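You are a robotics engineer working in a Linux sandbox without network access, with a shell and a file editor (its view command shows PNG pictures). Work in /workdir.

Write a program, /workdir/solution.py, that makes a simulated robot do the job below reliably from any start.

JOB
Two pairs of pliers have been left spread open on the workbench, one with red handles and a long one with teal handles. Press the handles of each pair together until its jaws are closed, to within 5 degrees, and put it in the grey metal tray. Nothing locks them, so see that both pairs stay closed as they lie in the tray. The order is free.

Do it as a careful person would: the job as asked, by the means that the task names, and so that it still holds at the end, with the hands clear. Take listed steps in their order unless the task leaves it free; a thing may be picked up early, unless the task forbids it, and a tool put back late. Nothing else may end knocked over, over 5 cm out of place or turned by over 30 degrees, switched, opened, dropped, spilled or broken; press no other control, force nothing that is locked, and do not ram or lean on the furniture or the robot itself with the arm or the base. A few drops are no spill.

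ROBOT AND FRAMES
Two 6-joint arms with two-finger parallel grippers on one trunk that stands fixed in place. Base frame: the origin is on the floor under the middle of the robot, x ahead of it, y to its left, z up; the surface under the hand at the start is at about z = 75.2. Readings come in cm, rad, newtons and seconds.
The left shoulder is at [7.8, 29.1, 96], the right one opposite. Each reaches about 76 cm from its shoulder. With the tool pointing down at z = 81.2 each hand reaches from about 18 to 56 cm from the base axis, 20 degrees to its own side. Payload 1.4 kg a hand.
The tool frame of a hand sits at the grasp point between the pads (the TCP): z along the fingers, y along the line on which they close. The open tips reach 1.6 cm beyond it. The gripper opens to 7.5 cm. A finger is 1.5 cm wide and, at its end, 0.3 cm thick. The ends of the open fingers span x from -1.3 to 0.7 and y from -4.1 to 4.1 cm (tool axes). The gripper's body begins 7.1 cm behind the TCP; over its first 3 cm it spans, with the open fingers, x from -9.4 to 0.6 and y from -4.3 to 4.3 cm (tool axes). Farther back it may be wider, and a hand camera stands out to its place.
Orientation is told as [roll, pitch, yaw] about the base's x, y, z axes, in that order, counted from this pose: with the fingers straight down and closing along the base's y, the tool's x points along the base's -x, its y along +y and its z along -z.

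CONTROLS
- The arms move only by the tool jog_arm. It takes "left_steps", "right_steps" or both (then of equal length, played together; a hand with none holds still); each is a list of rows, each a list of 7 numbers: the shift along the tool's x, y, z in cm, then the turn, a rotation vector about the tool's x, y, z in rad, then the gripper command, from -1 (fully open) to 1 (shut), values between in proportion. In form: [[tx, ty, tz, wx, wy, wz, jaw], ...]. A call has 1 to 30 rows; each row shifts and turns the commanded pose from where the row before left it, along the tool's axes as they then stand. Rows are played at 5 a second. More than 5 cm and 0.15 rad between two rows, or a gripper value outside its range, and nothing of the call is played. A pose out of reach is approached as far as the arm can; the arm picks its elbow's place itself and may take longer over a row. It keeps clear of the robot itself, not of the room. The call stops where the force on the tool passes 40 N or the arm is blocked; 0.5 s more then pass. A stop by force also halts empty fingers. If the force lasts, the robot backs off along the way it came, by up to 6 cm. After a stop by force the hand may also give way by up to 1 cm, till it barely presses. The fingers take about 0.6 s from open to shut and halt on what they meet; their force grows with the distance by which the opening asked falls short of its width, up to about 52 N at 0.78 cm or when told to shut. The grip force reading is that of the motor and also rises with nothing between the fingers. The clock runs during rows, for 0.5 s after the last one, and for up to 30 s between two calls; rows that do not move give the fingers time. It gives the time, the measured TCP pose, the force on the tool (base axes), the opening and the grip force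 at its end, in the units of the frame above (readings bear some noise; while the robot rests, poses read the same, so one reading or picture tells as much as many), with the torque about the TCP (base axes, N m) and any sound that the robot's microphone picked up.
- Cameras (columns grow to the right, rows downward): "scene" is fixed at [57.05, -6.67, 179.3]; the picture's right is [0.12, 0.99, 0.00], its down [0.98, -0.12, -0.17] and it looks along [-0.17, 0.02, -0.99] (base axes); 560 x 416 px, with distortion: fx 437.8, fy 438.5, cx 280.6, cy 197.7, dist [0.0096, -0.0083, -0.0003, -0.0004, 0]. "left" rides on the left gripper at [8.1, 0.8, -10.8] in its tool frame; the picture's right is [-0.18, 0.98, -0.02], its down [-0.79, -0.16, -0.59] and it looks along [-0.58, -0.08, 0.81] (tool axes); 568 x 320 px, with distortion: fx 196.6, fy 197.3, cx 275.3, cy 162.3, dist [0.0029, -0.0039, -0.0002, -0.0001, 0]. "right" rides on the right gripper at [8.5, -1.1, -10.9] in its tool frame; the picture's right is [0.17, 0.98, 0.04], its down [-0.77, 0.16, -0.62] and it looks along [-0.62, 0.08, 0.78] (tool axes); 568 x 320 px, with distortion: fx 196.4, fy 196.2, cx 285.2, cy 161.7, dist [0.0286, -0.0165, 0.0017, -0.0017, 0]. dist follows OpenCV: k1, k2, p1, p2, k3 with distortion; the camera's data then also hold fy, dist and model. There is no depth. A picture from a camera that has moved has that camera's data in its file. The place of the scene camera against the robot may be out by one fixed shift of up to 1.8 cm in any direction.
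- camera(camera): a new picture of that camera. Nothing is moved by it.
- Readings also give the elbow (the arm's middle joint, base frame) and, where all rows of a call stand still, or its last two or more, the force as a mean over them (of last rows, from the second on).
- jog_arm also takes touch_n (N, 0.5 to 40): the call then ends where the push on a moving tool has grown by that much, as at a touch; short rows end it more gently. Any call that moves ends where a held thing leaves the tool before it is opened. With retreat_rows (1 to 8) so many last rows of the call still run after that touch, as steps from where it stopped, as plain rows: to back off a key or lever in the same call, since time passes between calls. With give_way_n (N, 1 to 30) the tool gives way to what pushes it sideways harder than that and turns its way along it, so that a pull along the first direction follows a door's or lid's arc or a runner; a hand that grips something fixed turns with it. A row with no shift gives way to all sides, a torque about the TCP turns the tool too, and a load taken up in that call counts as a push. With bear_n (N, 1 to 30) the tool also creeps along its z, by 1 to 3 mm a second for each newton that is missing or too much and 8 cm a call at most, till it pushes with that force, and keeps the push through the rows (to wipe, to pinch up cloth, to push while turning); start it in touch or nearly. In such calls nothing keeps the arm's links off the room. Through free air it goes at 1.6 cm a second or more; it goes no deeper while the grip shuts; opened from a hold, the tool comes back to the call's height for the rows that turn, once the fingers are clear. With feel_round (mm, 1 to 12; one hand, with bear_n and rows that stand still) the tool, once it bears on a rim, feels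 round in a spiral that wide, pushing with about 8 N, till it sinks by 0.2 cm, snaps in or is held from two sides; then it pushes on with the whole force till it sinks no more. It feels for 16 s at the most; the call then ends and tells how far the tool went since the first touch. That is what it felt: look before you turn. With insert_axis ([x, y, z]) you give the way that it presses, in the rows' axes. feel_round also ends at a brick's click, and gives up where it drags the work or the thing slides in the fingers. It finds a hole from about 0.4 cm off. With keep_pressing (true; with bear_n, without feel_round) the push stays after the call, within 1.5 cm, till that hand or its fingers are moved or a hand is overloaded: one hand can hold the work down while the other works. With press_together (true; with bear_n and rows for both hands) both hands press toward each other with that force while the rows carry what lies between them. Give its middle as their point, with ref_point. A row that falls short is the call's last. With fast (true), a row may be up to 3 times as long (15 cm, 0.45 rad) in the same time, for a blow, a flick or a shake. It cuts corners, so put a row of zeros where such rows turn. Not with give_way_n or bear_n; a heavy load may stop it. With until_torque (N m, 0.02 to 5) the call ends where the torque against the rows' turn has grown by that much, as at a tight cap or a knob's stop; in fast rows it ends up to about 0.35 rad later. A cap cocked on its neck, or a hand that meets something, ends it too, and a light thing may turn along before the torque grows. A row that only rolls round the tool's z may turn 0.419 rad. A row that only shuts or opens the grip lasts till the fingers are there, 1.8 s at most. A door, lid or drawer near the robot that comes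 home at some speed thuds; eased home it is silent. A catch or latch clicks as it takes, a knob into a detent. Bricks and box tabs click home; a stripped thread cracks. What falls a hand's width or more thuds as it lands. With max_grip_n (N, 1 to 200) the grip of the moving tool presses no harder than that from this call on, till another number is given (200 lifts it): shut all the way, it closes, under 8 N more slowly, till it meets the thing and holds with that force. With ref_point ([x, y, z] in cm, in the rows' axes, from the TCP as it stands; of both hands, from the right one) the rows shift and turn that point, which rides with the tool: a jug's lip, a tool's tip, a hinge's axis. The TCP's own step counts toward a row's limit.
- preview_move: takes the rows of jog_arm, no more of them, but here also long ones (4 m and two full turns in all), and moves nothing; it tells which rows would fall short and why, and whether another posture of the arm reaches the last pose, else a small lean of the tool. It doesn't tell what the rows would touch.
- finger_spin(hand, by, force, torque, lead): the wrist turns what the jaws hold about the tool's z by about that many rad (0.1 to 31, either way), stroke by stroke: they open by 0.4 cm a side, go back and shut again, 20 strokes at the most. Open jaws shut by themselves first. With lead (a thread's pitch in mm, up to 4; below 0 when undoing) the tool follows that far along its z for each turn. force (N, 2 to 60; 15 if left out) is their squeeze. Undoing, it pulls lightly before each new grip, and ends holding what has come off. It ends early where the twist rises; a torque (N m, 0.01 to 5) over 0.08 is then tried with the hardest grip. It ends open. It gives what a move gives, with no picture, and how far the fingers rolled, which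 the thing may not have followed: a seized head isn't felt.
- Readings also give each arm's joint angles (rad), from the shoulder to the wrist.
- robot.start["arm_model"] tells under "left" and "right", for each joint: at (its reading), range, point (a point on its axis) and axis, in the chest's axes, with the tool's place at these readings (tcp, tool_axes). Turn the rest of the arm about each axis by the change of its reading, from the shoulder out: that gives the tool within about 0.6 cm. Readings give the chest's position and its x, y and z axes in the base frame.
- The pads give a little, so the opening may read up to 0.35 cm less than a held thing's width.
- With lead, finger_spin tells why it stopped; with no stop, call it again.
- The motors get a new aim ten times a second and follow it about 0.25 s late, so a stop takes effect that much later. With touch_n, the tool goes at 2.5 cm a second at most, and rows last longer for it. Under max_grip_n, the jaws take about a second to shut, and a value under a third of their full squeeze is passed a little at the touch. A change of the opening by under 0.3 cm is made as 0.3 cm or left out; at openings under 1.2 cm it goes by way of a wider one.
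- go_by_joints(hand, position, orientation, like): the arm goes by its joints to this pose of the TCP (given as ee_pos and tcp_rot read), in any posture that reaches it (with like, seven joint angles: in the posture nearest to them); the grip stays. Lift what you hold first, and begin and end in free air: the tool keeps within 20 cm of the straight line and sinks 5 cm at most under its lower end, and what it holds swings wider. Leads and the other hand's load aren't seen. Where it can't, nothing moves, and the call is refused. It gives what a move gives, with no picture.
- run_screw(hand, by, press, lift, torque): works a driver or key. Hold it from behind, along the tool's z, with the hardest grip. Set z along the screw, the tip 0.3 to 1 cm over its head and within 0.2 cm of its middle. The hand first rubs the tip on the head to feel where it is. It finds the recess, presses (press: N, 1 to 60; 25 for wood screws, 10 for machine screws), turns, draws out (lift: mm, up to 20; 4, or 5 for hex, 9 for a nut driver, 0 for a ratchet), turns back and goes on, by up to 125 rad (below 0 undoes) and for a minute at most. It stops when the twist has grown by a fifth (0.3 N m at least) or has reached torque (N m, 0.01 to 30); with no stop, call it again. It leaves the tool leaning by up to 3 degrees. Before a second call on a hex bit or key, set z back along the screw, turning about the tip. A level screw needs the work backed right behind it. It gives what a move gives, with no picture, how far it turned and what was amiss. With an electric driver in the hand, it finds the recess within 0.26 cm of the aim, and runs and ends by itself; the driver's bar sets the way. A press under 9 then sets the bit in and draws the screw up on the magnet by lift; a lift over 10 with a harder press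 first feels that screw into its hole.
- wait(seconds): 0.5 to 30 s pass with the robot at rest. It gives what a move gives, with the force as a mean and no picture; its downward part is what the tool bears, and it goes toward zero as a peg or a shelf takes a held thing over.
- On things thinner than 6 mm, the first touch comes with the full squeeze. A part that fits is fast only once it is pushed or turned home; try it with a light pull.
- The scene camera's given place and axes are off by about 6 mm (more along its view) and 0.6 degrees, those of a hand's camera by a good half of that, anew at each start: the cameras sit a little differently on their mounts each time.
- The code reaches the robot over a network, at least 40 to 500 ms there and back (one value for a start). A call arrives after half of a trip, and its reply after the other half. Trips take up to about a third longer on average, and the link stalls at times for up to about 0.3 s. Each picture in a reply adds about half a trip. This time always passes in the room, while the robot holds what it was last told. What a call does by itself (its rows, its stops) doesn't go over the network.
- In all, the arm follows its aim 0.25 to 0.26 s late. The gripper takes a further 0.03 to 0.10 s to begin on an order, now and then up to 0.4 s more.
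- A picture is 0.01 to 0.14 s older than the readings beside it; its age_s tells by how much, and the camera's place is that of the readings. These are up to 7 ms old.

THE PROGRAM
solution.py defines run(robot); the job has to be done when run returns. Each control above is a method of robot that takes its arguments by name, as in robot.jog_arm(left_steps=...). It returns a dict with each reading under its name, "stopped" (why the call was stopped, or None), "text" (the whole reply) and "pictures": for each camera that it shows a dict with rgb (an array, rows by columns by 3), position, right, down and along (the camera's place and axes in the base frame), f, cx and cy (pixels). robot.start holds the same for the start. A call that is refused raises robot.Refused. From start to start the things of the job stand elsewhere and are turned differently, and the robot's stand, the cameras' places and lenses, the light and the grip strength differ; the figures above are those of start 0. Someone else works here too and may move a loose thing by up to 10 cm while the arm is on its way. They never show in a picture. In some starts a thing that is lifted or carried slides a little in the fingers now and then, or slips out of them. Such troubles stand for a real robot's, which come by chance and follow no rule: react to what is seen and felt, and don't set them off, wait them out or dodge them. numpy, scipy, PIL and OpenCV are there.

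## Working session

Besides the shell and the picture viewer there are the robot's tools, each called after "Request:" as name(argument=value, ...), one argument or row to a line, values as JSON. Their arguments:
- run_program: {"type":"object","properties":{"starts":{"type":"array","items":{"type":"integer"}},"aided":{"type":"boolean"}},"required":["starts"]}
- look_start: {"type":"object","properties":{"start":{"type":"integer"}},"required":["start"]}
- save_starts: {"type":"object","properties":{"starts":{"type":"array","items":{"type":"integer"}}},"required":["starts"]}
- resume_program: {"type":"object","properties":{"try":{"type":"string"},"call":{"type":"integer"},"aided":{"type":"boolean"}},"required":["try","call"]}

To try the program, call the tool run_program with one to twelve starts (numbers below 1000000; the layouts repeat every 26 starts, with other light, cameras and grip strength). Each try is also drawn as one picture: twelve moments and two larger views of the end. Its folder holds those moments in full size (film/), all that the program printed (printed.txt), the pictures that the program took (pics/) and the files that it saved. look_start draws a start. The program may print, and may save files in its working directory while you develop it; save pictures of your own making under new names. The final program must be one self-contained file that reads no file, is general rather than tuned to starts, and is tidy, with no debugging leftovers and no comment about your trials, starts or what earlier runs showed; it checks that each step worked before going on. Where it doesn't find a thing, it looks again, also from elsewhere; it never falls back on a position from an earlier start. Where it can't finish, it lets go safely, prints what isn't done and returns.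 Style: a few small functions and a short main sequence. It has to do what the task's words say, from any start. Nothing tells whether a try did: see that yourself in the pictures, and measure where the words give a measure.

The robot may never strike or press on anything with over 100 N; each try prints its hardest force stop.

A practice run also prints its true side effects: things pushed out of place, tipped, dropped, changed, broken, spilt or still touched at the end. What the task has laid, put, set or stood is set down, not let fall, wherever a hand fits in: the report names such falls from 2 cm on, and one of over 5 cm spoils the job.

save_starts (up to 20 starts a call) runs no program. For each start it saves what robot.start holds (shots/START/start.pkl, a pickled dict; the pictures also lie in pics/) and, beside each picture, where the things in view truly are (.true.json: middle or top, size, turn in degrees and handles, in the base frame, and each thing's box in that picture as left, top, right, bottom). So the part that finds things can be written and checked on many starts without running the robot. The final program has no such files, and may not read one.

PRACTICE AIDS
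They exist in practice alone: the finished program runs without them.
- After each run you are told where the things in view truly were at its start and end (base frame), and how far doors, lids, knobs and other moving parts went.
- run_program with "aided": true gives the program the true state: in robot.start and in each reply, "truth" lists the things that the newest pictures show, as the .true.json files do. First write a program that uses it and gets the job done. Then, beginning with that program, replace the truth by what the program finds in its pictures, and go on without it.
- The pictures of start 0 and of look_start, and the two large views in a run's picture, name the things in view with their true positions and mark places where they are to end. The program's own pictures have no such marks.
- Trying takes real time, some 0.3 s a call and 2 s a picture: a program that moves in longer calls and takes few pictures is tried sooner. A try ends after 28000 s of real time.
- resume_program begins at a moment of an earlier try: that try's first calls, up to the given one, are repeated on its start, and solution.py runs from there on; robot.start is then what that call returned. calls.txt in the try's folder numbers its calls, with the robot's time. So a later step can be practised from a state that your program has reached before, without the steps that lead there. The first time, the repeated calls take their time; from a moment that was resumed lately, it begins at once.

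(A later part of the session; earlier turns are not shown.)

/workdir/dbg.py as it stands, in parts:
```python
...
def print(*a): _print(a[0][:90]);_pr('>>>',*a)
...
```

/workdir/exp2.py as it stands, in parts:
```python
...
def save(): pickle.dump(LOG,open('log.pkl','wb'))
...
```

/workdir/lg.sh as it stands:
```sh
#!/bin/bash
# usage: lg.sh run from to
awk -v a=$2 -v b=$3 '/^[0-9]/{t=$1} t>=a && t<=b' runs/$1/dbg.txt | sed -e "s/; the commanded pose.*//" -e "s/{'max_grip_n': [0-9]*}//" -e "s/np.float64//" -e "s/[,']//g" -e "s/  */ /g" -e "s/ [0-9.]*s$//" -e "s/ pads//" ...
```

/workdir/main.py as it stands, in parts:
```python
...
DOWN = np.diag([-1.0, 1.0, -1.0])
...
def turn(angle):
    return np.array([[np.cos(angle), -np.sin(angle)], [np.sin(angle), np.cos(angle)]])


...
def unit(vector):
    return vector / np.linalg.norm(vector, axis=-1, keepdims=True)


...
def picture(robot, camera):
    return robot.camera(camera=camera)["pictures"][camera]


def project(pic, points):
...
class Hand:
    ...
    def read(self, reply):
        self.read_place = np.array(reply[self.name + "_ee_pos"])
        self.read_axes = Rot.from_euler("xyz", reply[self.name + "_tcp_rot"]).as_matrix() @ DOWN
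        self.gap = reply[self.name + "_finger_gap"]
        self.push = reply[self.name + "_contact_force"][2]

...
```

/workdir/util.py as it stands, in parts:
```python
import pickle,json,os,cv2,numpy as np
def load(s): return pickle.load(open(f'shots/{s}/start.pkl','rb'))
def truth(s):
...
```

```bash
cd /workdir && ./lg.sh 010_start22 0 200
```

```text
 pose_error [ 1. -0.74 1.51 0.94 0.22 -3.64]
 pose_error [ 1.73 -1.27 0.18 0.99 -1.61 1.8 ]
3.7 R 11 [ 18.32 -49.87] h 23.02 [-0. -0.1 0.3] gap 7.5 0.1 F [1.5 1.8 -0.6] 
6.6 L 10 [18.18 49.71] h 23.04 [0.2 0.3 0.1] gap 7.5 0.1 F [-2.8 -4.4 -3.7] 
 PIC scene (comb [37.1 19.7 75.3] 32.0 ) (comb [36.5 15.0 75.4] 92.0 0) (long [35.3 -5.3 75.3] 32.0 ) (long [35.6 -12.4 75.4] 95.0 0) (long [44.2 -28.0 75.7] 100.0 2)
 find_tray (([69.95 -8.76]) (-0.5) ([14.05 16.75]))
 find_pliers (red ([ 38.55 18.41 107.91 31.39]) 0.88)
 find_pliers (teal ([ 36.81 -6.33 111.28 31.66]) 0.93)
 Ring_stroke None
 freeing_stroke None
 plan (red L 0 4.5 ([40.5 5. ]) 120)
19.3 L 11 [39.35 15.48] h 8.72 [-71.9 -0.1 -0.3] gap 7.5 0.1 F [-6.9 3.5 -0.2] 
 PIC L (comb [37.1 19.7 75.3] 32.0 ) (comb [36.5 15.0 75.4] 92.0 0) (long [35.3 -5.3 75.3] 32.0 ) (long [35.6 -12.4 75.4] 95.0 0) (long [44.2 -28.0 75.7] 100.0 2)
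 pose_error [ 1.47 -1.46 0.4 1.02 -1.93 2.13]
 fit red 0.95 [ 38.55 18.26 108.18 31.87]
22.2 L 5 [39.99 14.85] h 2.70 [-72. 0.4 -0.6] gap 7.5 0.1 F [-0.7 -0.4 1.1] 
 PIC L (comb [30.4 14.8 75.3] 32.0 ) (comb [31.1 10.1 75.4] 108.0 0) (long [35.3 -5.3 75.3] 32.0 ) (long [35.6 -12.4 75.4] 95.0 0) (long [44.2 -28.0 75.7] 100.0 2)
 pose_error [ 1.46 -1.54 0.49 0.98 -1.9 1.93]
 fit red 0.33 [ 38.42 22.16 1690.74 3196.39]
>>> Looking again: the red pliers are no longer where they were.
25.1 L 5 [39.56 14.99] h 12.03 [-72.5 -1.2 0.9] gap 7.5 0.1 F [1.9 -0.3 -1.7] 
28.2 L 11 [18.61 49.67] h 23.38 [ 0.1 -0.2 -0.9] gap 7.5 0.0 F [-2.3 -5.0 -2.9] 
 PIC scene (comb [30.4 14.8 75.3] 32.0 ) (comb [31.1 10.1 75.4] 108.0 0) (long [35.3 -5.3 75.3] 32.0 ) (long [35.6 -12.4 75.4] 95.0 0) (long [44.2 -28.0 75.7] 100.0 2)
 find_tray (([69.9 -8.76]) (-0.5) ([14.1 16.75]))
 find_pliers (red ([ 31.96 13.5 123.9 31.47]) 0.93)
 find_pliers (teal ([ 36.83 -6.36 111.23 31.73]) 0.92)
 Ring_stroke None
 freeing_stroke None
 plan (red R 0 51.4 ([ 68.87 -11.75]) 90)
40.6 R 17 [33.96 10.46] h 8.62 [-56.1 0.7 0.2] gap 7.5 0.0 F [-7.2 -8.8 -0.3] 
 PIC R (comb [30.4 14.8 75.3] 32.0 ) (comb [31.1 10.1 75.4] 108.0 0) (long [35.3 -5.3 75.3] 32.0 ) (long [35.6 -12.4 75.4] 95.0 0)
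 pose_error [ 1.68 -1. 1.39 0.77 0.55 -3.51]
 fit red 0.91 [ 32.03 13.42 123.98 31.78]
43.3 R 4 [34.04 11.07] h 3.31 [-55.9 0.6 0.3] gap 7.5 0.0 F [1.6 1.5 3.2] 
 PIC R (comb [30.4 14.8 75.3] 32.0 ) (comb [31.1 10.1 75.4] 108.0 0) (long [35.3 -5.3 75.3] 32.0 ) (long [35.6 -12.4 75.4] 95.0 0)
 pose_error [ 1.76 -1.05 1.37 0.63 0.46 -3.59]
 fit red 0.79 [ 32.1 13.42 123.48 32.01]
45.6 R 2 [33.88 10.68] h 2.19 [-56.4 0.1 -0. ] gap 7.5 0.0 F [0.2 0.5 1.9] 
47.5 R 5 [33.9 10.68] h 0.96 [-56.6 -0.1 -0.1] gap 7.47 0.0 F [-2.4 -4.5 8.8] 
49.0 R 3 [33.87 10.72] h 0.92 [-56.5 -0.1 -0.1] gap 7.45 0.0 F [-3.9 -6.3 12.2] 
>>> Looking again: the fingers did not get down beside the red handles.
50.9 R 5 [33.6 10.24] h 8.37 [-56.5 -1.8 -0.5] gap 7.5 0.1 F [3.6 4.4 -1.2] 
52.2 R 2 [33.95 10.61] h 12.98 [-56.6 -0.1 -0.1] gap 7.5 0.0 F [7.7 8.9 0.8] 
56.3 R 16 [ 18.18 -49.75] h 23.22 [-0.3 0.9 -0.4] gap 7.5 0.1 F [-2.2 4.2 -4.0] 
 PIC scene (comb [30.3 14.8 75.3] 22.3 ) (comb [31.1 10.1 75.4] 108.0 0) (long [35.3 -5.3 75.3] 32.0 ) (long [35.6 -12.4 75.4] 95.0 0) (long [44.2 -28.0 75.7] 100.0 2)
 find_tray (([69.95 -8.76]) (-0.5) ([14.05 16.75]))
 find_pliers (red ([ 31.88 13.48 119.76 21.71]) 0.93)
 find_pliers (teal ([ 36.83 -6.34 111.19 31.72]) 0.93)
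 Ring_stroke None
 freeing_stroke None
 plan (red R 3 50.3 ([ 70.9 -13.77]) 110)
68.5 R 17 [33.4 10.42] h 8.13 [119.4 -0.7 -0.5] gap 7.5 0.1 F [-6.7 -11.1 -0.1] 
 PIC R (comb [30.3 14.8 75.3] 22.3 ) (comb [31.1 10.1 75.4] 108.0 0) (long [35.3 -5.3 75.3] 32.0 ) (long [35.6 -12.4 75.4] 95.0 0)
 pose_error [ 1.26 -2.26 1.15 0.06 0.51 -3.7 ]
 fit red 0.96 [ 31.84 13.49 119.75 21.85]
71.2 R 4 [33.41 10.66] h 2.89 [120. 0.2 0.4] gap 7.5 0.1 F [-5.6 -9.7 0.8] 
 PIC R (comb [30.3 14.8 75.3] 22.3 ) (comb [31.1 10.1 75.4] 108.0 0) (long [35.3 -5.3 75.3] 32.0 ) (long [35.6 -12.4 75.4] 95.0 0)
 pose_error [ 1.28 -2.38 1.16 0.03 0.43 -3.7 ]
 fit red 0.94 [ 31.83 13.45 119.8 21.99]
73.3 R 1 [33.64 10.96] h 2.56 [119.9 -0.7 -0.1] gap 7.5 0.1 F [0.8 0.9 0.5] 
74.4 R 1 [33.31 10.23] h 1.20 [119.8 0.6 0.4] gap 7.5 0.1 F [5.1 8.7 -0.9] 
75.7 R 2 [33.36 10.39] h 2.01 [120. 0.7 0.3] gap 7.5 0.1 F [-4.1 -5.8 -1.0] 
77.6 R 5 [33.54 10.9 ] h 1.01 [120. -0.6 -0.4] gap 7.5 0.0 F [1.1 3.7 4.7] 
79.1 R 3 [33.56 10.85] h 0.94 [119.9 -0.7 -0.4] gap 7.5 0.0 F [-3.4 -6.7 7.3] 
>>> Looking again: the fingers did not get down beside the red handles.
81.2 R 6 [33.56 10.53] h 9.73 [120.2 -6.2 0.6] gap 7.5 0.1 F [2.1 3.2 -2.4] 
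82.5 R 2 [33.53 10.72] h 12.88 [119.6 -7.7 0.2] gap 7.5 0.0 F [1.7 2.4 -2.3] 
86.8 R 17 [ 17.82 -49.75] h 22.84 [-0.1 0.4 -0.8] gap 7.5 0.2 F [-2.2 4.5 -2.7] 
 PIC scene (comb [30.3 14.8 75.3] 22.3 ) (comb [31.1 10.1 75.4] 108.0 0) (long [35.3 -5.3 75.3] 32.0 ) (long [35.6 -12.4 75.4] 95.0 0) (long [44.2 -28.0 75.7] 100.0 2)
 find_tray (([69.95 -8.76]) (-0.5) ([14.05 16.75]))
 find_pliers (red ([ 31.88 13.49 119.74 21.59]) 0.93)
 find_pliers (teal ([ 36.81 -6.34 111.29 31.7 ]) 0.92)
 Ring_stroke None
 freeing_stroke None
 plan (red L 0 1.5 ([34. 9.]) 130)
97.7 L 12 [32.93 11.03] h 8.03 [-60. 0. 0.2] gap 7.5 0.0 F [-4.7 4.0 0.5] 
 PIC L (comb [30.3 14.8 75.3] 22.3 ) (comb [31.1 10.1 75.4] 108.0 0) (long [35.3 -5.3 75.3] 32.0 ) (long [35.6 -12.4 75.4] 95.0 0) (long [44.2 -28.0 75.7] 100.0 2)
 pose_error [ 1.65 -1.48 0.34 0.95 -1.9 2.07]
 fit red 0.95 [ 31.95 13.35 119.9 22.09]
100.4 L 4 [34.22 10.18] h 3.08 [-60.1 0.2 -0.8] gap 7.5 0.0 F [2.6 -2.1 1.5] 
 PIC L (comb [30.3 14.8 75.3] 22.3 ) (comb [31.1 10.1 75.4] 108.0 0) (long [35.3 -5.3 75.3] 32.0 ) (long [35.6 -12.4 75.4] 95.0 0) (long [44.2 -28.0 75.7] 100.0 2)
 pose_error [ 1.71 -1.4 0.43 1.02 -1.72 2. ]
 fit red 0.93 [ 31.98 13.39 119.93 22.2 ]
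102.7 L 2 [33.64 10.59] h 2.30 [-60.2 -0.2 0.1] gap 7.5 0.0 F [-1.2 1.6 2.7] 
104.7 L 5 [33.68 10.44] h -0.15 [-60.3 0.3 0.1] gap 7.5 0.1 F [1.7 -1.5 6.7] 
106.0 L 2 [33.74 10.51] h -0.17 [-60.1 0.2 0.1] gap 7.5 0.0 F [4.0 -2.5 10.2] 
110.5 L 3 [33.73 10.45] h -0.16 [-60. 0.2 -0.2] gap 3.92 15.8 F [-2.2 2.5 9.1] 
 PIC L (comb [30.1 15.1 75.3] -0.0 ) (comb [31.8 10.7 75.4] 120.0 0) (long [35.3 -5.3 75.3] 32.0 ) (long [35.6 -12.4 75.4] 95.0 0) (long [44.2 -28.0 75.7] 100.0 2)
 pose_error [ 1.68 -1.42 0.48 1. -1.84 1.81]
 fit red 0.87 [ 31.73 13.65 120.6 -0.39]
112.9 L 3 [33.7 10.44] h -0.10 [-60.2 0.3 -0.2] gap 3.88 53.2 F [-1.4 1.4 8.9] 
114.7 L 4 [32.97 10.99] h 2.10 [-60.2 -0.7 1.9] gap 3.88 52.4 F [-0.6 0.3 -5.5] 
116.0 L 2 [33.53 10.51] h 4.41 [-60.1 -0.3 0.3] gap 3.88 52.0 F [-0.4 0.9 -5.5] 
117.3 L 2 [34.28 8.89] h 5.28 [-50.4 0.2 -1.6] gap 3.88 52.4 F [-5.3 4.9 -1.1] 
 PIC L (comb [30.1 13.3 80.4] -0.0 ) (comb [32.6 9.2 80.6] 130.0 1) (long [35.3 -5.3 75.3] 32.0 ) (long [35.6 -12.4 75.4] 95.0 0) (long [44.2 -28.0 75.7] 100.0 2)
 pose_error [ 1.78 -1.38 0.31 0.97 -1.75 2.01]
119.6 L 2 [34.16 8.69] h 3.19 [-49.7 -0. -0.2] gap 3.88 52.1 F [-0.1 0.9 -1.8] 
 PIC scene (comb [29.9 12.9 78.6] -0.0 ) (comb [32.4 8.9 78.7] 131.0 1) (long [35.3 -5.3 75.3] 32.0 ) (long [35.6 -12.4 75.4] 95.0 0) (long [44.2 -28.0 75.7] 100.0 2)
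 tray_unmoved True
121.3 L 1 [34.08 8.84] h 2.57 [-49.9 -0. -0.2] gap 3.88 52.2 F [1.3 -0.6 -1.0] 
123.2 L 5 [33.97 9.02] h -0.15 [-49.9 -0. -0.3] gap 3.88 52.5 F [-0.2 0.4 2.5] 
124.5 L 2 [33.99 9.05] h -0.17 [-49.9 -0.1 0.2] gap 3.88 52.5 F [-3.7 2.3 4.9] 
126.0 L 3 [33.91 8.91] h -0.17 [-50.1 -0.3 0.1] gap 4.28 0.1 F [-1.7 0.3 4.9] 
127.7 L 3 [33.78 8.79] h -0.17 [-50.2 -0.7 0.2] gap 5.35 0.1 F [-3.3 -0.1 4.4] 
130.1 L 7 [33.68 9.3 ] h 3.71 [-50.3 0.4 1.3] gap 5.38 0.0 F [4.9 -3.1 -3.5] 
131.8 L 4 [33.76 9.34] h 12.89 [-50.3 0.6 0.3] gap 5.38 0.1 F [-0.6 0.1 -1.6] 
135.2 L 12 [18.21 49.9 ] h 22.90 [ 0.2 -1. -0.5] gap 7.47 0.0 F [0.4 -2.9 -1.3] 
 PIC scene (comb [29.7 13.2 75.3] 0.0 ) (comb [32.1 9.2 75.4] 130.0 0) (long [35.3 -5.3 75.3] 32.0 ) (long [35.6 -12.4 75.4] 95.0 0) (long [44.2 -28.0 75.7] 100.0 2)
 find_tray (([69.9 -8.76]) (-0.5) ([14.1 16.75]))
 find_pliers (red ([ 31.29 11.94 130.21 -0.79]) 0.92)
 find_pliers (teal ([ 36.83 -6.35 111.25 31.7 ]) 0.92)
 Ring_stroke None
 freeing_stroke None
 plan (red R 0 52.3 ([ 68.87 -11.75]) 90)
147.8 R 16 [34.01 8.72] h 8.81 [-49.7 0.7 0.4] gap 7.5 0.1 F [-7.1 -8.8 -1.3] 
 PIC R (comb [29.7 13.2 75.3] 0.0 ) (comb [32.1 9.2 75.4] 130.0 0) (long [35.3 -5.3 75.3] 32.0 ) (long [35.6 -12.4 75.4] 95.0 0)
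 pose_error [ 1.66 -1.08 1.38 0.8 0.68 -3.57]
 fit red 0.95 [ 31.33 11.81 130.63 -0.65]
150.8 R 5 [34.13 9.35] h 3.28 [-49.7 0.7 0.6] gap 7.5 0.1 F [0.4 0.1 1.9] 
 PIC R (comb [29.7 13.2 75.3] 0.0 ) (comb [32.1 9.2 75.4] 130.0 0) (long [35.3 -5.3 75.3] 32.0 ) (long [35.6 -12.4 75.4] 95.0 0)
 pose_error [ 1.57 -0.97 1.41 0.61 0.55 -3.52]
 fit red 0.94 [ 31.38 11.79 130.57 -0.53]
153.1 R 2 [33.96 8.82] h 2.19 [-49.4 -0.2 -0.3] gap 7.5 0.1 F [3.0 3.5 1.7] 
155.0 R 5 [33.88 8.72] h 0.98 [-49.1 -0.2 -0.3] gap 7.47 0.0 F [-1.5 -1.1 8.1] 
156.5 R 3 [33.87 8.74] h 0.90 [-49.3 -0.2 0.4] gap 7.45 0.1 F [-2.4 -2.9 11.5] 
>>> Looking again: the fingers did not get down beside the red handles.
158.4 R 5 [33.58 8.23] h 8.57 [-49.6 -1.6 -0.2] gap 7.5 0.0 F [2.0 2.2 -2.2] 
159.7 R 2 [34.08 8.65] h 12.84 [-49.5 -0.2 -0.6] gap 7.5 0.1 F [-2.2 -4.1 -2.6] 
163.8 R 16 [ 18.59 -49.97] h 22.95 [ 0.1 0.3 -1.1] gap 7.5 0.1 F [-0.8 4.6 -3.6] 
 PIC scene (comb [29.7 13.2 75.3] 0.0 ) (comb [32.1 9.2 75.4] 130.0 0) (long [35.3 -5.3 75.3] 32.0 ) (long [35.6 -12.4 75.4] 95.0 0) (long [44.2 -28.0 75.7] 100.0 2)
 find_tray (([69.95 -8.76]) (-0.5) ([14.05 16.75]))
 find_pliers (red ([ 31.27 11.92 130.42 -0.85]) 0.92)
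 find_pliers (teal ([ 36.82 -6.35 111.28 31.72]) 0.93)
 Ring_stroke None
 freeing_stroke None
 plan (red R 0 48.5 ([ 68.91 -12.75]) 90)
176.2 R 16 [33.55 8.82] h 9.07 [-49.5 0.6 0.6] gap 7.5 0.1 F [-6.5 -9.3 -0.9] 
 PIC R (comb [29.7 13.2 75.3] 0.0 ) (comb [32.1 9.2 75.4] 130.0 0) (long [35.3 -5.3 75.3] 32.0 ) (long [35.6 -12.4 75.4] 95.0 0)
 pose_error [ 1.65 -1.05 1.38 0.78 0.59 -3.58]
 fit red 0.94 [ 31.32 11.83 130.64 -0.64]
179.1 R 5 [33.95 8.99] h 2.81 [-49.5 -0.2 0.2] gap 7.5 0.1 F [-6.0 -8.2 1.0] 
 PIC R (comb [29.7 13.2 75.3] 0.0 ) (comb [32.1 9.2 75.4] 130.0 0) (long [35.3 -5.3 75.3] 32.0 ) (long [35.6 -12.4 75.4] 95.0 0)
 pose_error [ 1.66 -1. 1.42 0.57 0.44 -3.67]
 fit red 0.9 [ 31.35 11.82 130.69 -0.62]
181.2 R 1 [33.98 8.97] h 2.08 [-49.5 0.3 0. ] gap 7.5 0.0 F [2.3 2.1 0.4] 
183.2 R 5 [33.89 8.89] h 0.99 [-49.2 0.1 0. ] gap 7.47 0.1 F [1.5 2.1 7.3] 
184.7 R 3 [33.93 8.82] h 0.92 [-49.2 0.2 0.4] gap 7.47 0.1 F [-4.5 -6.3 12.7] 
>>> Looking again: the fingers did not get down beside the red handles.
186.6 R 5 [33.69 8.12] h 8.74 [-49.1 -1.8 -0.5] gap 7.5 0.0 F [-2.9 -3.8 -2.4] 
187.9 R 2 [33.97 8.83] h 12.91 [-49.1 -0. -0.3] gap 7.5 0.1 F [4.0 4.1 -0.8] 
192.0 R 16 [ 18.09 -49.62] h 22.88 [-0.5 0.3 -0.7] gap 7.5 0.1 F [-1.3 3.3 -3.1] 
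 PIC scene (comb [29.7 13.2 75.3] 0.0 ) (comb [32.1 9.2 75.4] 130.0 0) (long [35.3 -5.3 75.3] 32.0 ) (long [35.6 -12.4 75.4] 95.0 0) (long [44.2 -28.0 75.7] 100.0 2)
 find_tray (([69.95 -8.77]) (-0.5) ([14.05 16.75]))
 find_pliers (red ([ 31.26 11.92 130.47 -0.88]) 0.92)
 find_pliers (teal ([ 36.84 -6.38 111.24 31.8 ]) 0.92)
 Ring_stroke None
 freeing_stroke None
 plan (red R 0 48.5 ([ 68.91 -12.76]) 90)
```

View /workdir/runs/010_start22/film.png

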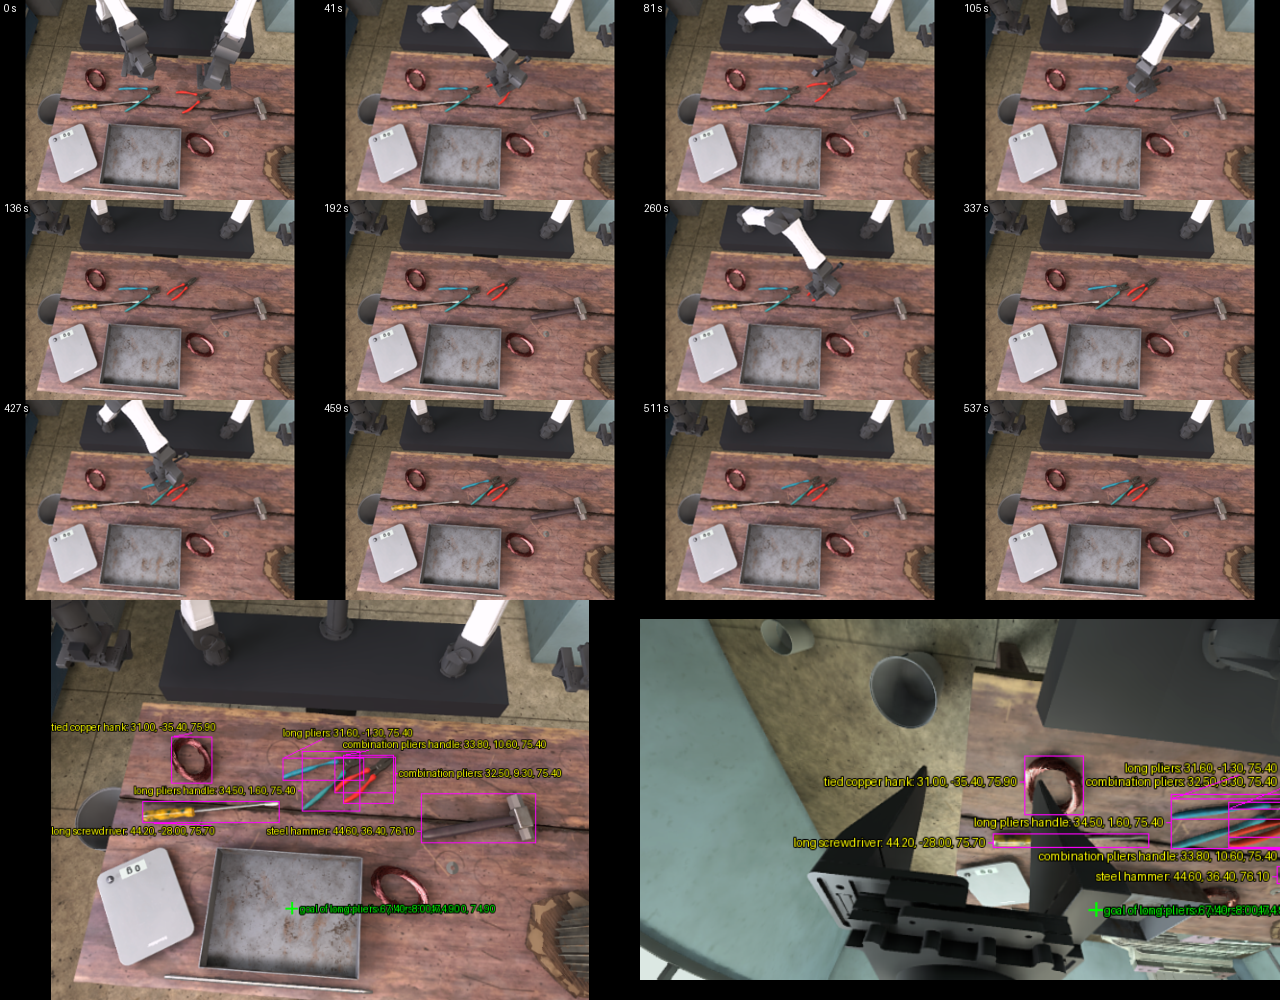

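```bash
cd /workdir && cat util.py | head -40; cat > fv.py <<'E'
import pickle,numpy as np,cv2
from main import *
tiles=[]
for s in (22,0,9,17,3,5,7,11):
    st=pickle.load(open(f'shots/{s}/start.pkl','rb'))
    for name in ('right','left'):
        pic=st['pictures'][name]
        p=np.array(st[name+'_ee_pos']);A=Rot.from_euler('xyz',st[name+'_tcp_rot']).as_matrix()@DOWN
        pts=np.array([[x,y,1.6] for x in(-1.3,.7) for y in(-3.75,3.75)])
        uv=project(pic,p+pts@A.T)
        c=uv.mean(0).astype(int)
        im=cv2.resize(pic['rgb'][c[1]-35:c[1]+45,c[0]-80:c[0]+80],None,fx=4,fy=4,interpolation=cv2.INTER_CUBIC)
        for u in uv: cv2.circle(im,tuple(int(v) for v in (u-c+[80.5,35.5])*4),3,(0,255,0),-1)
        cv2.putText(im,f'{s} {name}',(5,20),0,.7,(255,255,0),2)
        tiles.append(im)
im=np.vstack([np.hstack(tiles[i:i+2]) for i in range(0,8,2)])
cv2.imwrite('a.png',im[...,::-1])
E
python3 fv.py; for r in runs/*; do echo $r $(grep -h "max_grip_n': 18" $r/dbg.txt 2>/dev/null | sed -e 's/^[0-9.]* \(.\).* h \([-0-9.]*\) .*/\1\2/' | tr '\n' ' '); done
```

```text
import pickle,json,os,cv2,numpy as np
def load(s): return pickle.load(open(f'shots/{s}/start.pkl','rb'))
def truth(s):
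    out={}
    for c in ('scene','left','right'):
        f=f'shots/{s}/pics/000_{c}.true.json'
        if not os.path.exists(f): return None
        for t in json.load(open(f))['things']:
            n=t['name']+('_top' if 'top' in t else '')
            out.setdefault(n,t)
    return out
def project(p,P):
    d=np.asarray(P,float)-p['position']
    z=d@np.asarray(p['along']); x=d@np.asarray(p['right'])/z; y=d@np.asarray(p['down'])/z
    k1,k2,p1,p2,k3=p['dist']; r=x*x+y*y; g=1+k1*r+k2*r*r+k3*r**3
    return np.stack([p['f']*(x*g+2*p1*x*y+p2*(r+2*x*x))+p['cx'],p['fy']*(y*g+p1*(r+2*y*y)+2*p2*x*y)+p['cy']],-1)
def rect(p,o,yaw,xr,yr,res):
    a=np.arange(xr[0],xr[1],res); b=np.arange(yr[1],yr[0],-res)
    A,B=np.meshgrid(a,b); c,s=np.cos(yaw),np.sin(yaw)
    P=np.stack([o[0]+c*A-s*B,o[1]+s*A+c*B,o[2]+0*A],-1)
    uv=project(p,P).astype(np.float32)
    return cv2.remap(p['rgb'],uv[...,0],uv[...,1],cv2.INTER_CUBIC)
def loadpic(f):
    p=json.load(open(f.replace('.png','.json')))
    for k in('position','right','down','along','dist'): p[k]=np.array(p[k],float)
    p['rgb']=cv2.imread(f)[...,::-1].copy(); return p
runs/003_start0
runs/004_start25
runs/005_start28
runs/005_start29
runs/005_start31
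runs/005_start32
runs/005_start33
runs/005_start39
runs/007_start0 r-0.15 r-0.14 l0.27 r-0.17
runs/007_start19 r0.43 r0.46 r0.44 r0.44 r0.49 r0.54 r0.41 r0.48 r0.36 r0.40 r0.34 r0.50 r0.31
runs/008_start10 r-0.16 r-0.16 l-0.15 r-0.19 r-0.14
runs/008_start18 r0.30 r0.36 l-0.33 r0.30
runs/008_start19 r0.44 r0.45 r0.36
runs/008_start2 r-0.32 r-0.44 r0.39
runs/008_start3 l0.42 l0.44 l0.40
runs/008_start8 r0.40 r0.40 l-0.22 r0.96
runs/009_start10 l-0.18 r-0.22 r-0.19
runs/009_start14 l-0.03 r-0.23 r-0.25 r-0.26 r-0.24
runs/009_start2 r-0.32 r-0.40 r-0.54
runs/009_start8 l-0.24 r0.31 r0.31 r0.32 r0.33
runs/010_start0 l0.13 r-0.18 r2.88 r-0.18
runs/010_start17 l0.32 r-0.20 r2.74 r-0.15 r-0.13
runs/010_start22 l-0.16 r0.89 r3.03 r2.82
runs/010_start9 r0.19 r2.85 r0.18
```

View /workdir/a.png

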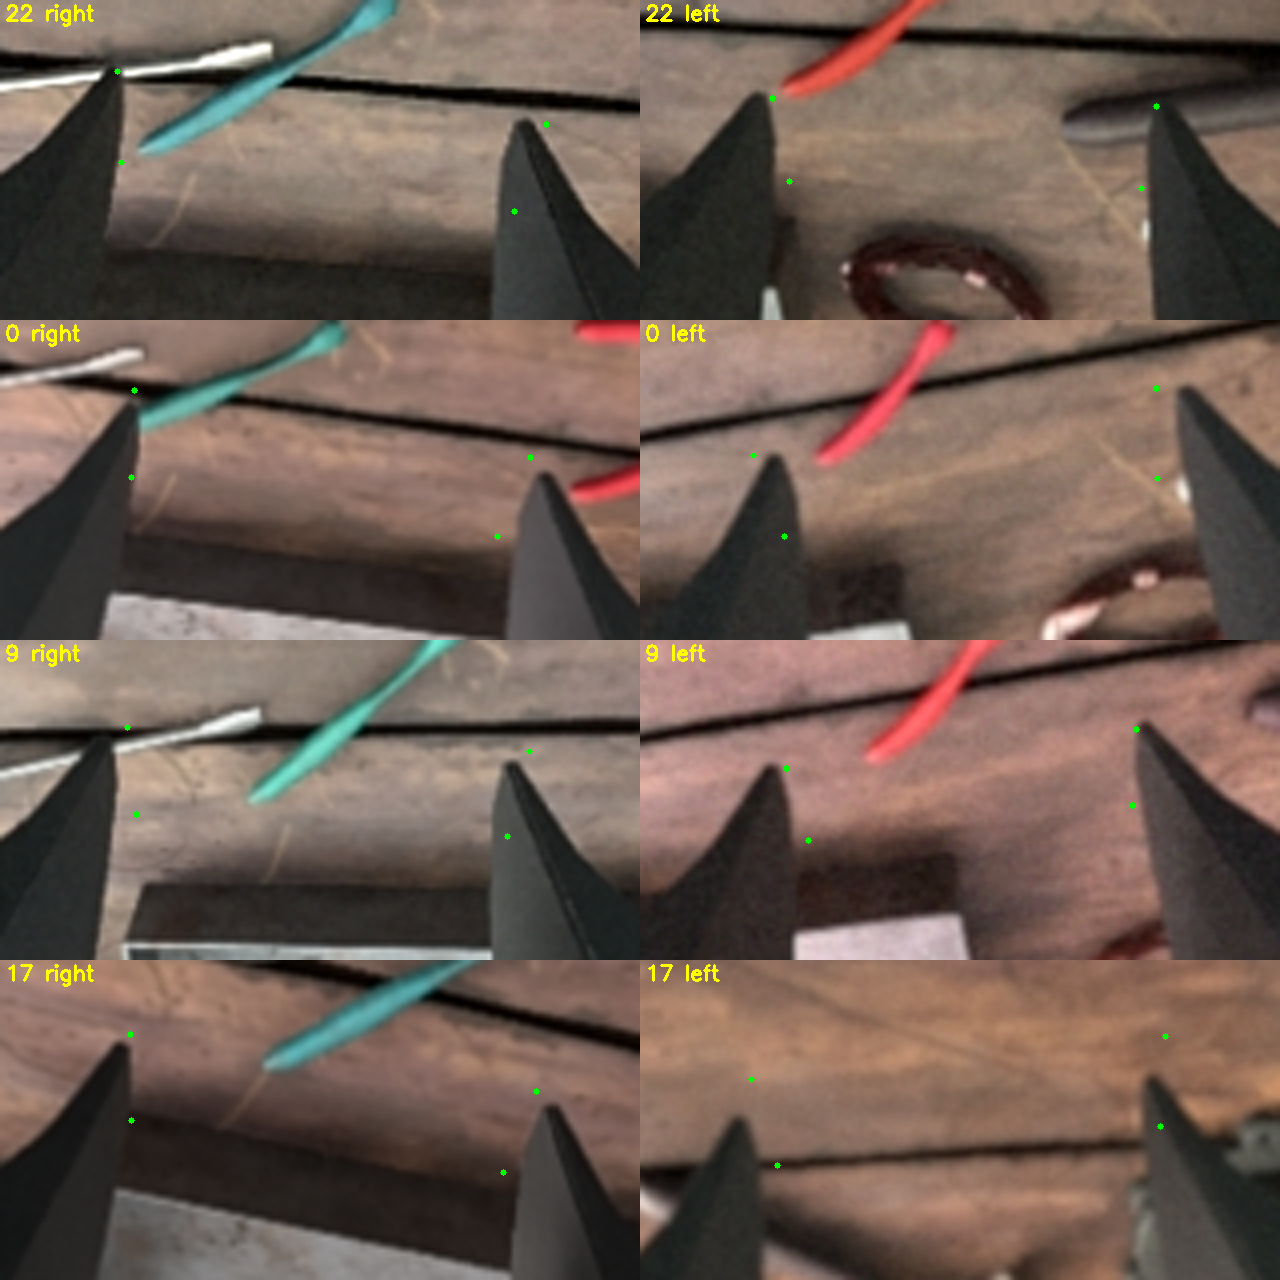

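```bash
cd /workdir && cat > fv2.py <<'E'
import pickle,numpy as np,cv2
from main import *
data=[]
for s in range(52):
    st=pickle.load(open(f'shots/{s}/start.pkl','rb'))
    for name in ('right','left'):
        data.append((s,name,st['pictures'][name],np.array(st[name+'_ee_pos']),Rot.from_euler('xyz',st[name+'_tcp_rot']).as_matrix()@DOWN))
def dense(F,n=8): return np.vstack([np.linspace(a,b,n,endpoint=False)+(b-a)/n/2 for a,b in zip(F,F[1:])])
def score(F,pic,p,A,shifts):
    light=np.log(np.float32(pic['rgb']).mean(2)+20);sc=0
    for side in(1,-1):
        uv=project(pic,p+(dense(F)*[1,side,1]-shifts[:,None])@A.T)
        nrm=unit(np.gradient(uv,axis=1))@turn(-side*np.pi/2)
        o,i=[cv2.remap(light,np.float32(uv+k*nrm),None,cv2.INTER_LINEAR) for k in(1,-1)]
        sc=sc+np.tanh(2*(o-i)).mean(1)/2
    return sc
G=np.mgrid[-15:16,-15:16,-15:16].reshape(3,-1).T*.1
if __name__=='__main__':
    # mean image on the plane y=3.75
    acc=0
    x,z=np.meshgrid(np.arange(-6,4,.02),np.arange(-5,4,.02))
    for s,name,pic,p,A in data:
        for side in(1,-1):
            uv=np.float32(project(pic,p+np.stack([x,0*x+3.75*side,z],-1)@A.T))
            acc=acc+cv2.remap(np.float32(pic['rgb']).mean(2),uv,None,cv2.INTER_LINEAR)
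    im=cv2.cvtColor(np.uint8(255*(acc-acc.min())/np.ptp(acc)),cv2.COLOR_GRAY2BGR)
    im[::50]=im[:,::50]=(0,160,0); im[250]=im[:,300]=(0,0,255)
    cv2.imwrite('a.png',cv2.resize(im,None,fx=1.6,fy=1.6))
E
python3 fv2.py
```

```text
Traceback (most recent call last):
  File "/workdir/fv2.py", line 5, in <module>
    st=pickle.load(open(f'shots/{s}/start.pkl','rb'))
                   ~~~~^^^^^^^^^^^^^^^^^^^^^^^^^^^^^
FileNotFoundError: [Errno 2] No such file or directory: 'shots/28/start.pkl'
```

View /workdir/a.png

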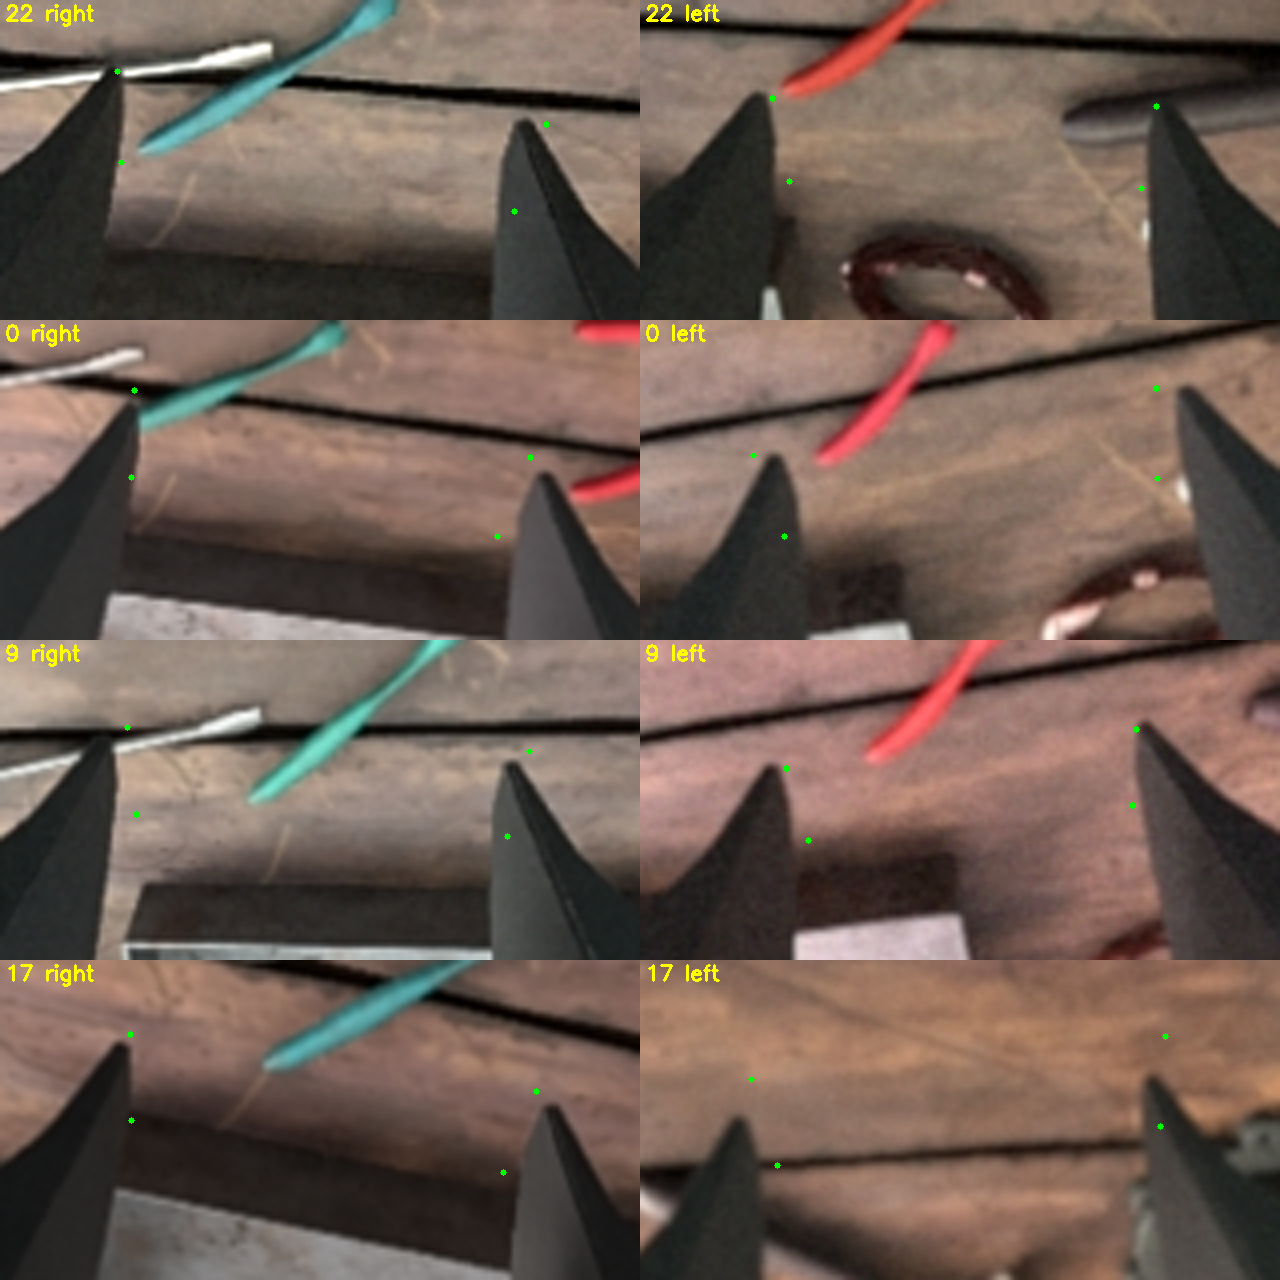

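```bash
cd /workdir && ls shots | sort -n | tr '\n' ' '; sed -i "s/for s in range(52):/import os\nfor s in sorted(int(d) for d in os.listdir('shots') if os.path.exists(f'shots\/{d}\/start.pkl')):/" fv2.py; python3 fv2.py
```

```text
0 1 2 3 4 5 6 7 8 9 10 11 12 13 14 15 16 17 18 19 20 21 22 23 24 25 26 27 30 34 35 36 37 38 40 41 42 43 44 45 46 47 48 49 50 51 
```

View /workdir/a.png

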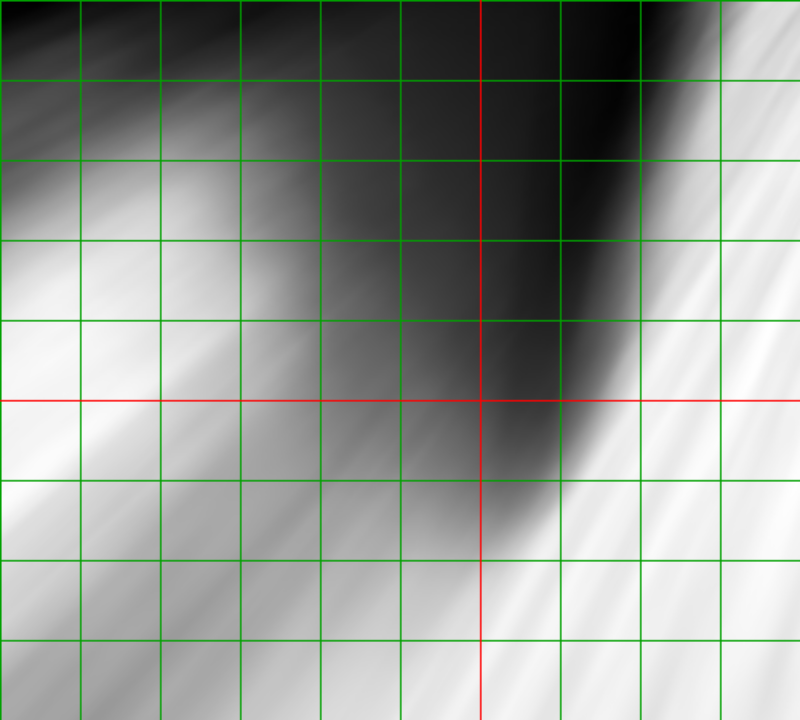

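```bash
cd /workdir && cat > fv3.py <<'E'
from fv2 import *
from scipy.optimize import minimize
np.set_printoptions(precision=2,suppress=True,linewidth=200)
F=np.array([(.6,4.5,-2.5),(.6,4.3,-.5),(.65,4.05,1.5),(.65,3.75,1.6),(-.8,3.75,1.6),(-2.4,3.75,-1)])
g=np.mgrid[-6:7,-6:7,-6:7].reshape(3,-1).T
def fit(F,d):
    s=np.zeros(3)
    for step in(.22,.07,.02):
        c=s+g*step; v=score(F,*d[2:],c); s=c[v.argmax()]
    return s,v.max()
for it in range(5):
    R=[fit(F,d) for d in data]; S=np.array([r[0] for r in R]); V=np.array([r[1] for r in R])
    print(it,np.median(S,0),S.mean(0),S.std(0),V.mean(),V.min())
    m=S.mean(0); S-=m; F=F-m*[1,0,1]
    F0=F.copy()
    idx=[(0,1),(1,1),(2,1),(2,0),(3,0),(3,1),(4,0),(4,2),(5,0)]
    def mk(v):
        H=F0.copy()
        for (i,j),u in zip(idx,v): H[i,j]+=u
        return H
    L=[np.log(np.float32(d[2]['rgb']).mean(2)+20) for d in data]
    def sc(H):
        t=0;D=dense(H)
        for d,s,light in zip(data,S,L):
            for side in(1,-1):
                uv=project(d[2],d[3]+(D*[1,side,1]-s)@d[4].T)[None]
                nrm=unit(np.gradient(uv,axis=1))@turn(-side*np.pi/2)
                o,i=[cv2.remap(light,np.float32(uv+k*nrm),None,cv2.INTER_LINEAR) for k in(1,-1)]
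                t+=np.tanh(2*(o-i)).mean()/2
        return t/len(data)
    r=minimize(lambda v:-sc(mk(v))+.02*v@v,np.zeros(len(idx)),method='Powell',options=dict(xtol=.01,ftol=1e-3,direc=.1*np.eye(len(idx))))
    F=mk(r.x);print(F.round(2).tolist(),-r.fun)
H={(0,'r'):-.17,(0,'l'):.2,(19,'r'):.44,(10,'r'):-.17,(10,'l'):-.16,(18,'r'):.31,(18,'l'):-.33,(2,'r'):-.35,(3,'l'):.42,(8,'r'):.33,(8,'l'):-.23,(14,'l'):-.03,(14,'r'):-.24,(17,'l'):.32,(17,'r'):-.16,(22,'l'):-.16,(22,'r'):.9,(9,'r'):.19}
for d in data:
    if (d[0],d[1][0]) in H: print(d[:2],fit(F,d),H[d[0],d[1][0]])
np.save('F.npy',F)
E
python3 - <<'E'
import sys; sys.path.insert(0,'/workdir')
from fv2 import *
F=np.array([(.6,4.5,-2.5),(.6,4.3,-.5),(.65,4.05,1.5),(.65,3.75,1.6),(-.8,3.75,1.6),(-2.4,3.75,-1)])
v=score(F,*data[0][2:],G);print(v.max(),v.min())
E
```

```text
0.49964714 -0.31362563
```

```bash
cd /workdir && time python3 fv3.py
```

```text
0 [-0.18  0.1   0.22] [-0.19  0.14  0.2 ] [0.31 0.22 0.33] 0.57052034 0.34229615
[[0.79, 5.06, -2.7], [0.79, 4.44, -0.7], [0.83, 3.98, 1.3], [0.74, 3.79, 1.4], [0.2, 3.75, 1.1], [-1.99, 3.75, -1.2]] 0.42391904606306174
1 [ 0.18  0.11 -0.3 ] [ 0.18  0.13 -0.31] [0.3  0.22 0.33] 0.66887075 0.408054
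[[0.61, 5.09, -2.39], [0.61, 4.53, -0.39], [0.62, 4.04, 1.61], [0.57, 3.99, 1.71], [0.7, 3.75, 1.43], [-1.9, 3.75, -0.89]] 0.47537194463374854
2 [ 0.11  0.12 -0.24] [ 0.13  0.13 -0.27] [0.29 0.22 0.37] 0.68535984 0.39634782
[[0.48, 5.14, -2.12], [0.48, 4.58, -0.12], [0.47, 4.11, 1.88], [0.41, 4.07, 1.98], [0.73, 3.75, 1.43], [-1.76, 3.75, -0.62]] 0.4857528623862778
3 [ 0.12  0.15 -0.21] [ 0.11  0.14 -0.22] [0.32 0.22 0.4 ] 0.6839434 0.37701592
[[0.36, 5.21, -1.9], [0.36, 4.66, 0.1], [0.33, 4.17, 2.1], [0.28, 4.14, 2.2], [0.69, 3.75, 1.49], [-1.54, 3.75, -0.4]] 0.47425920948481753
4 [ 0.11  0.13 -0.18] [ 0.12  0.13 -0.19] [0.31 0.22 0.38] 0.6731764 0.34413666
[[0.24, 5.22, -1.71], [0.24, 4.7, 0.29], [0.2, 4.24, 2.29], [0.15, 4.21, 2.39], [0.7, 3.75, 1.48], [-1.43, 3.75, -0.21]] 0.48446688749054917
(0, 'right') (array([ 0.22, -0.24,  0.13]), np.float32(0.672367)) -0.17
(0, 'left') (array([ 0.37, -0.42, -0.57]), np.float32(0.72337615)) 0.2
(2, 'right') (array([0.58, 0.  , 0.03]), np.float32(0.7643707)) -0.35
(3, 'left') (array([ 0.43, -0.11, -0.55]), np.float32(0.77186275)) 0.42
(8, 'right') (array([-0.17, -0.04, -0.23]), np.float32(0.5859312)) 0.33
(8, 'left') (array([-0.15,  0.35,  0.08]), np.float32(0.6953945)) -0.23
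(9, 'right') (array([ 0.55,  0.35, -0.83]), np.float32(0.6431935)) 0.19
(10, 'right') (array([-0.11,  0.15,  0.13]), np.float32(0.6775925)) -0.17
(10, 'left') (array([-0.05,  0.33,  0.14]), np.float32(0.6184632)) -0.16
(14, 'right') (array([0.12, 0.22, 0.1 ]), np.float32(0.7906637)) -0.24
(14, 'left') (array([-0.07, -0.2 , -0.32]), np.float32(0.81839824)) -0.03
(17, 'right') (array([ 0.11, -0.15,  0.2 ]), np.float32(0.6822801)) -0.16
(17, 'left') (array([ 1.03,  0.37, -0.3 ]), np.float32(0.55682874)) 0.32
(18, 'right') (array([ 0.02,  0.24, -0.53]), np.float32(0.7003234)) 0.31
(18, 'left') (array([ 0.24, -0.22, -0.06]), np.float32(0.71394664)) -0.33
(19, 'right') (array([ 0.07,  0.2 , -0.21]), np.float32(0.69271183)) 0.44
(22, 'right') (array([ 0.72,  0.17, -1.27]), np.float32(0.785914)) 0.9
(22, 'left') (array([-0.15,  0.05, -0.03]), np.float32(0.545872)) -0.16
real	0m42.347s
user	0m40.744s
sys	0m1.751s
```

```bash
cd /workdir && cat > fv4.py <<'E'
from fv2 import *
np.set_printoptions(precision=2,suppress=True,linewidth=200)
import sys
F=np.array(eval(sys.argv[1]))
g=np.mgrid[-6:7,-6:7,-6:7].reshape(3,-1).T
def fit(F,d):
    s=np.zeros(3)
    for c0 in(G,g*.025):
        c=s+c0; v=score(F,*d[2:],c); s=c[v.argmax()]
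    return s,v.max()
R=[fit(F,d) for d in data]; S=np.array([r[0] for r in R]); V=np.array([r[1] for r in R])
print(S[::2].mean(0),S[1::2].mean(0),S.std(0),V.mean(),V.min())
x,z=np.meshgrid(np.arange(-5,3,.0125),np.arange(-5,3,.0125))
ims=[]
for side in(1,-1):
    acc=0;P=[]
    for (s,name,pic,p,A),sh in zip(data,S):
        uv=np.float32(project(pic,p+(np.stack([x,0*x+3.75*side,z],-1)-sh)@A.T))
        acc=acc+cv2.remap(np.float32(pic['rgb']).mean(2),uv,None,cv2.INTER_LINEAR)
        c=(pic['position']-p)@A+sh; D=dense(F)*[1,side,1]
        P.append(c+(D-c)*((3.75*side-c[1])/(D-c)[:,1:2]))
    im=cv2.cvtColor(np.uint8(255*(acc-acc.min())/np.ptp(acc)),cv2.COLOR_GRAY2BGR)
    im[::80]=im[:,::80]=(0,160,0); im[400]=im[:,400]=(0,0,255)
    for q in np.mean(P,0): cv2.circle(im,(int((q[0]+5)*80),int((q[2]+5)*80)),2,(0,255,255),-1)
    ims.append(im)
cv2.imwrite('a.png',np.hstack(ims))
H={(0,'r'):-.17,(0,'l'):.2,(19,'r'):.44,(10,'r'):-.17,(10,'l'):-.16,(18,'r'):.31,(18,'l'):-.33,(2,'r'):-.35,(3,'l'):.42,(8,'r'):.33,(8,'l'):-.23,(14,'l'):-.03,(14,'r'):-.24,(17,'l'):.32,(17,'r'):-.16,(22,'l'):-.16,(22,'r'):.9,(9,'r'):.19}
e=np.array([(H[d[0],d[1][0]],s[2]) for d,s in zip(data,S) if (d[0],d[1][0]) in H]);print(e[:,0].std(),e.sum(1),e.sum(1).mean(),e.sum(1).std())
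E
python3 fv4.py "[[0.61, 5.09, -2.39], [0.61, 4.53, -0.39], [0.62, 4.04, 1.61], [0.4, 3.75, 1.43], [-1.9, 3.75, -0.89]]"
```

```text
[ 0.18  0.18 -0.33] [ 0.15  0.08 -0.38] [0.3  0.22 0.34] 0.65750927 0.36514294
0.3310295387960953 [-0.3  -0.58 -0.45 -0.26 -0.27 -0.41 -0.34 -0.17 -0.24 -0.29 -0.51 -0.14 -0.25 -0.51 -0.56 -0.03 -0.58 -0.44] -0.3494444444444445 0.15583902742617398
```

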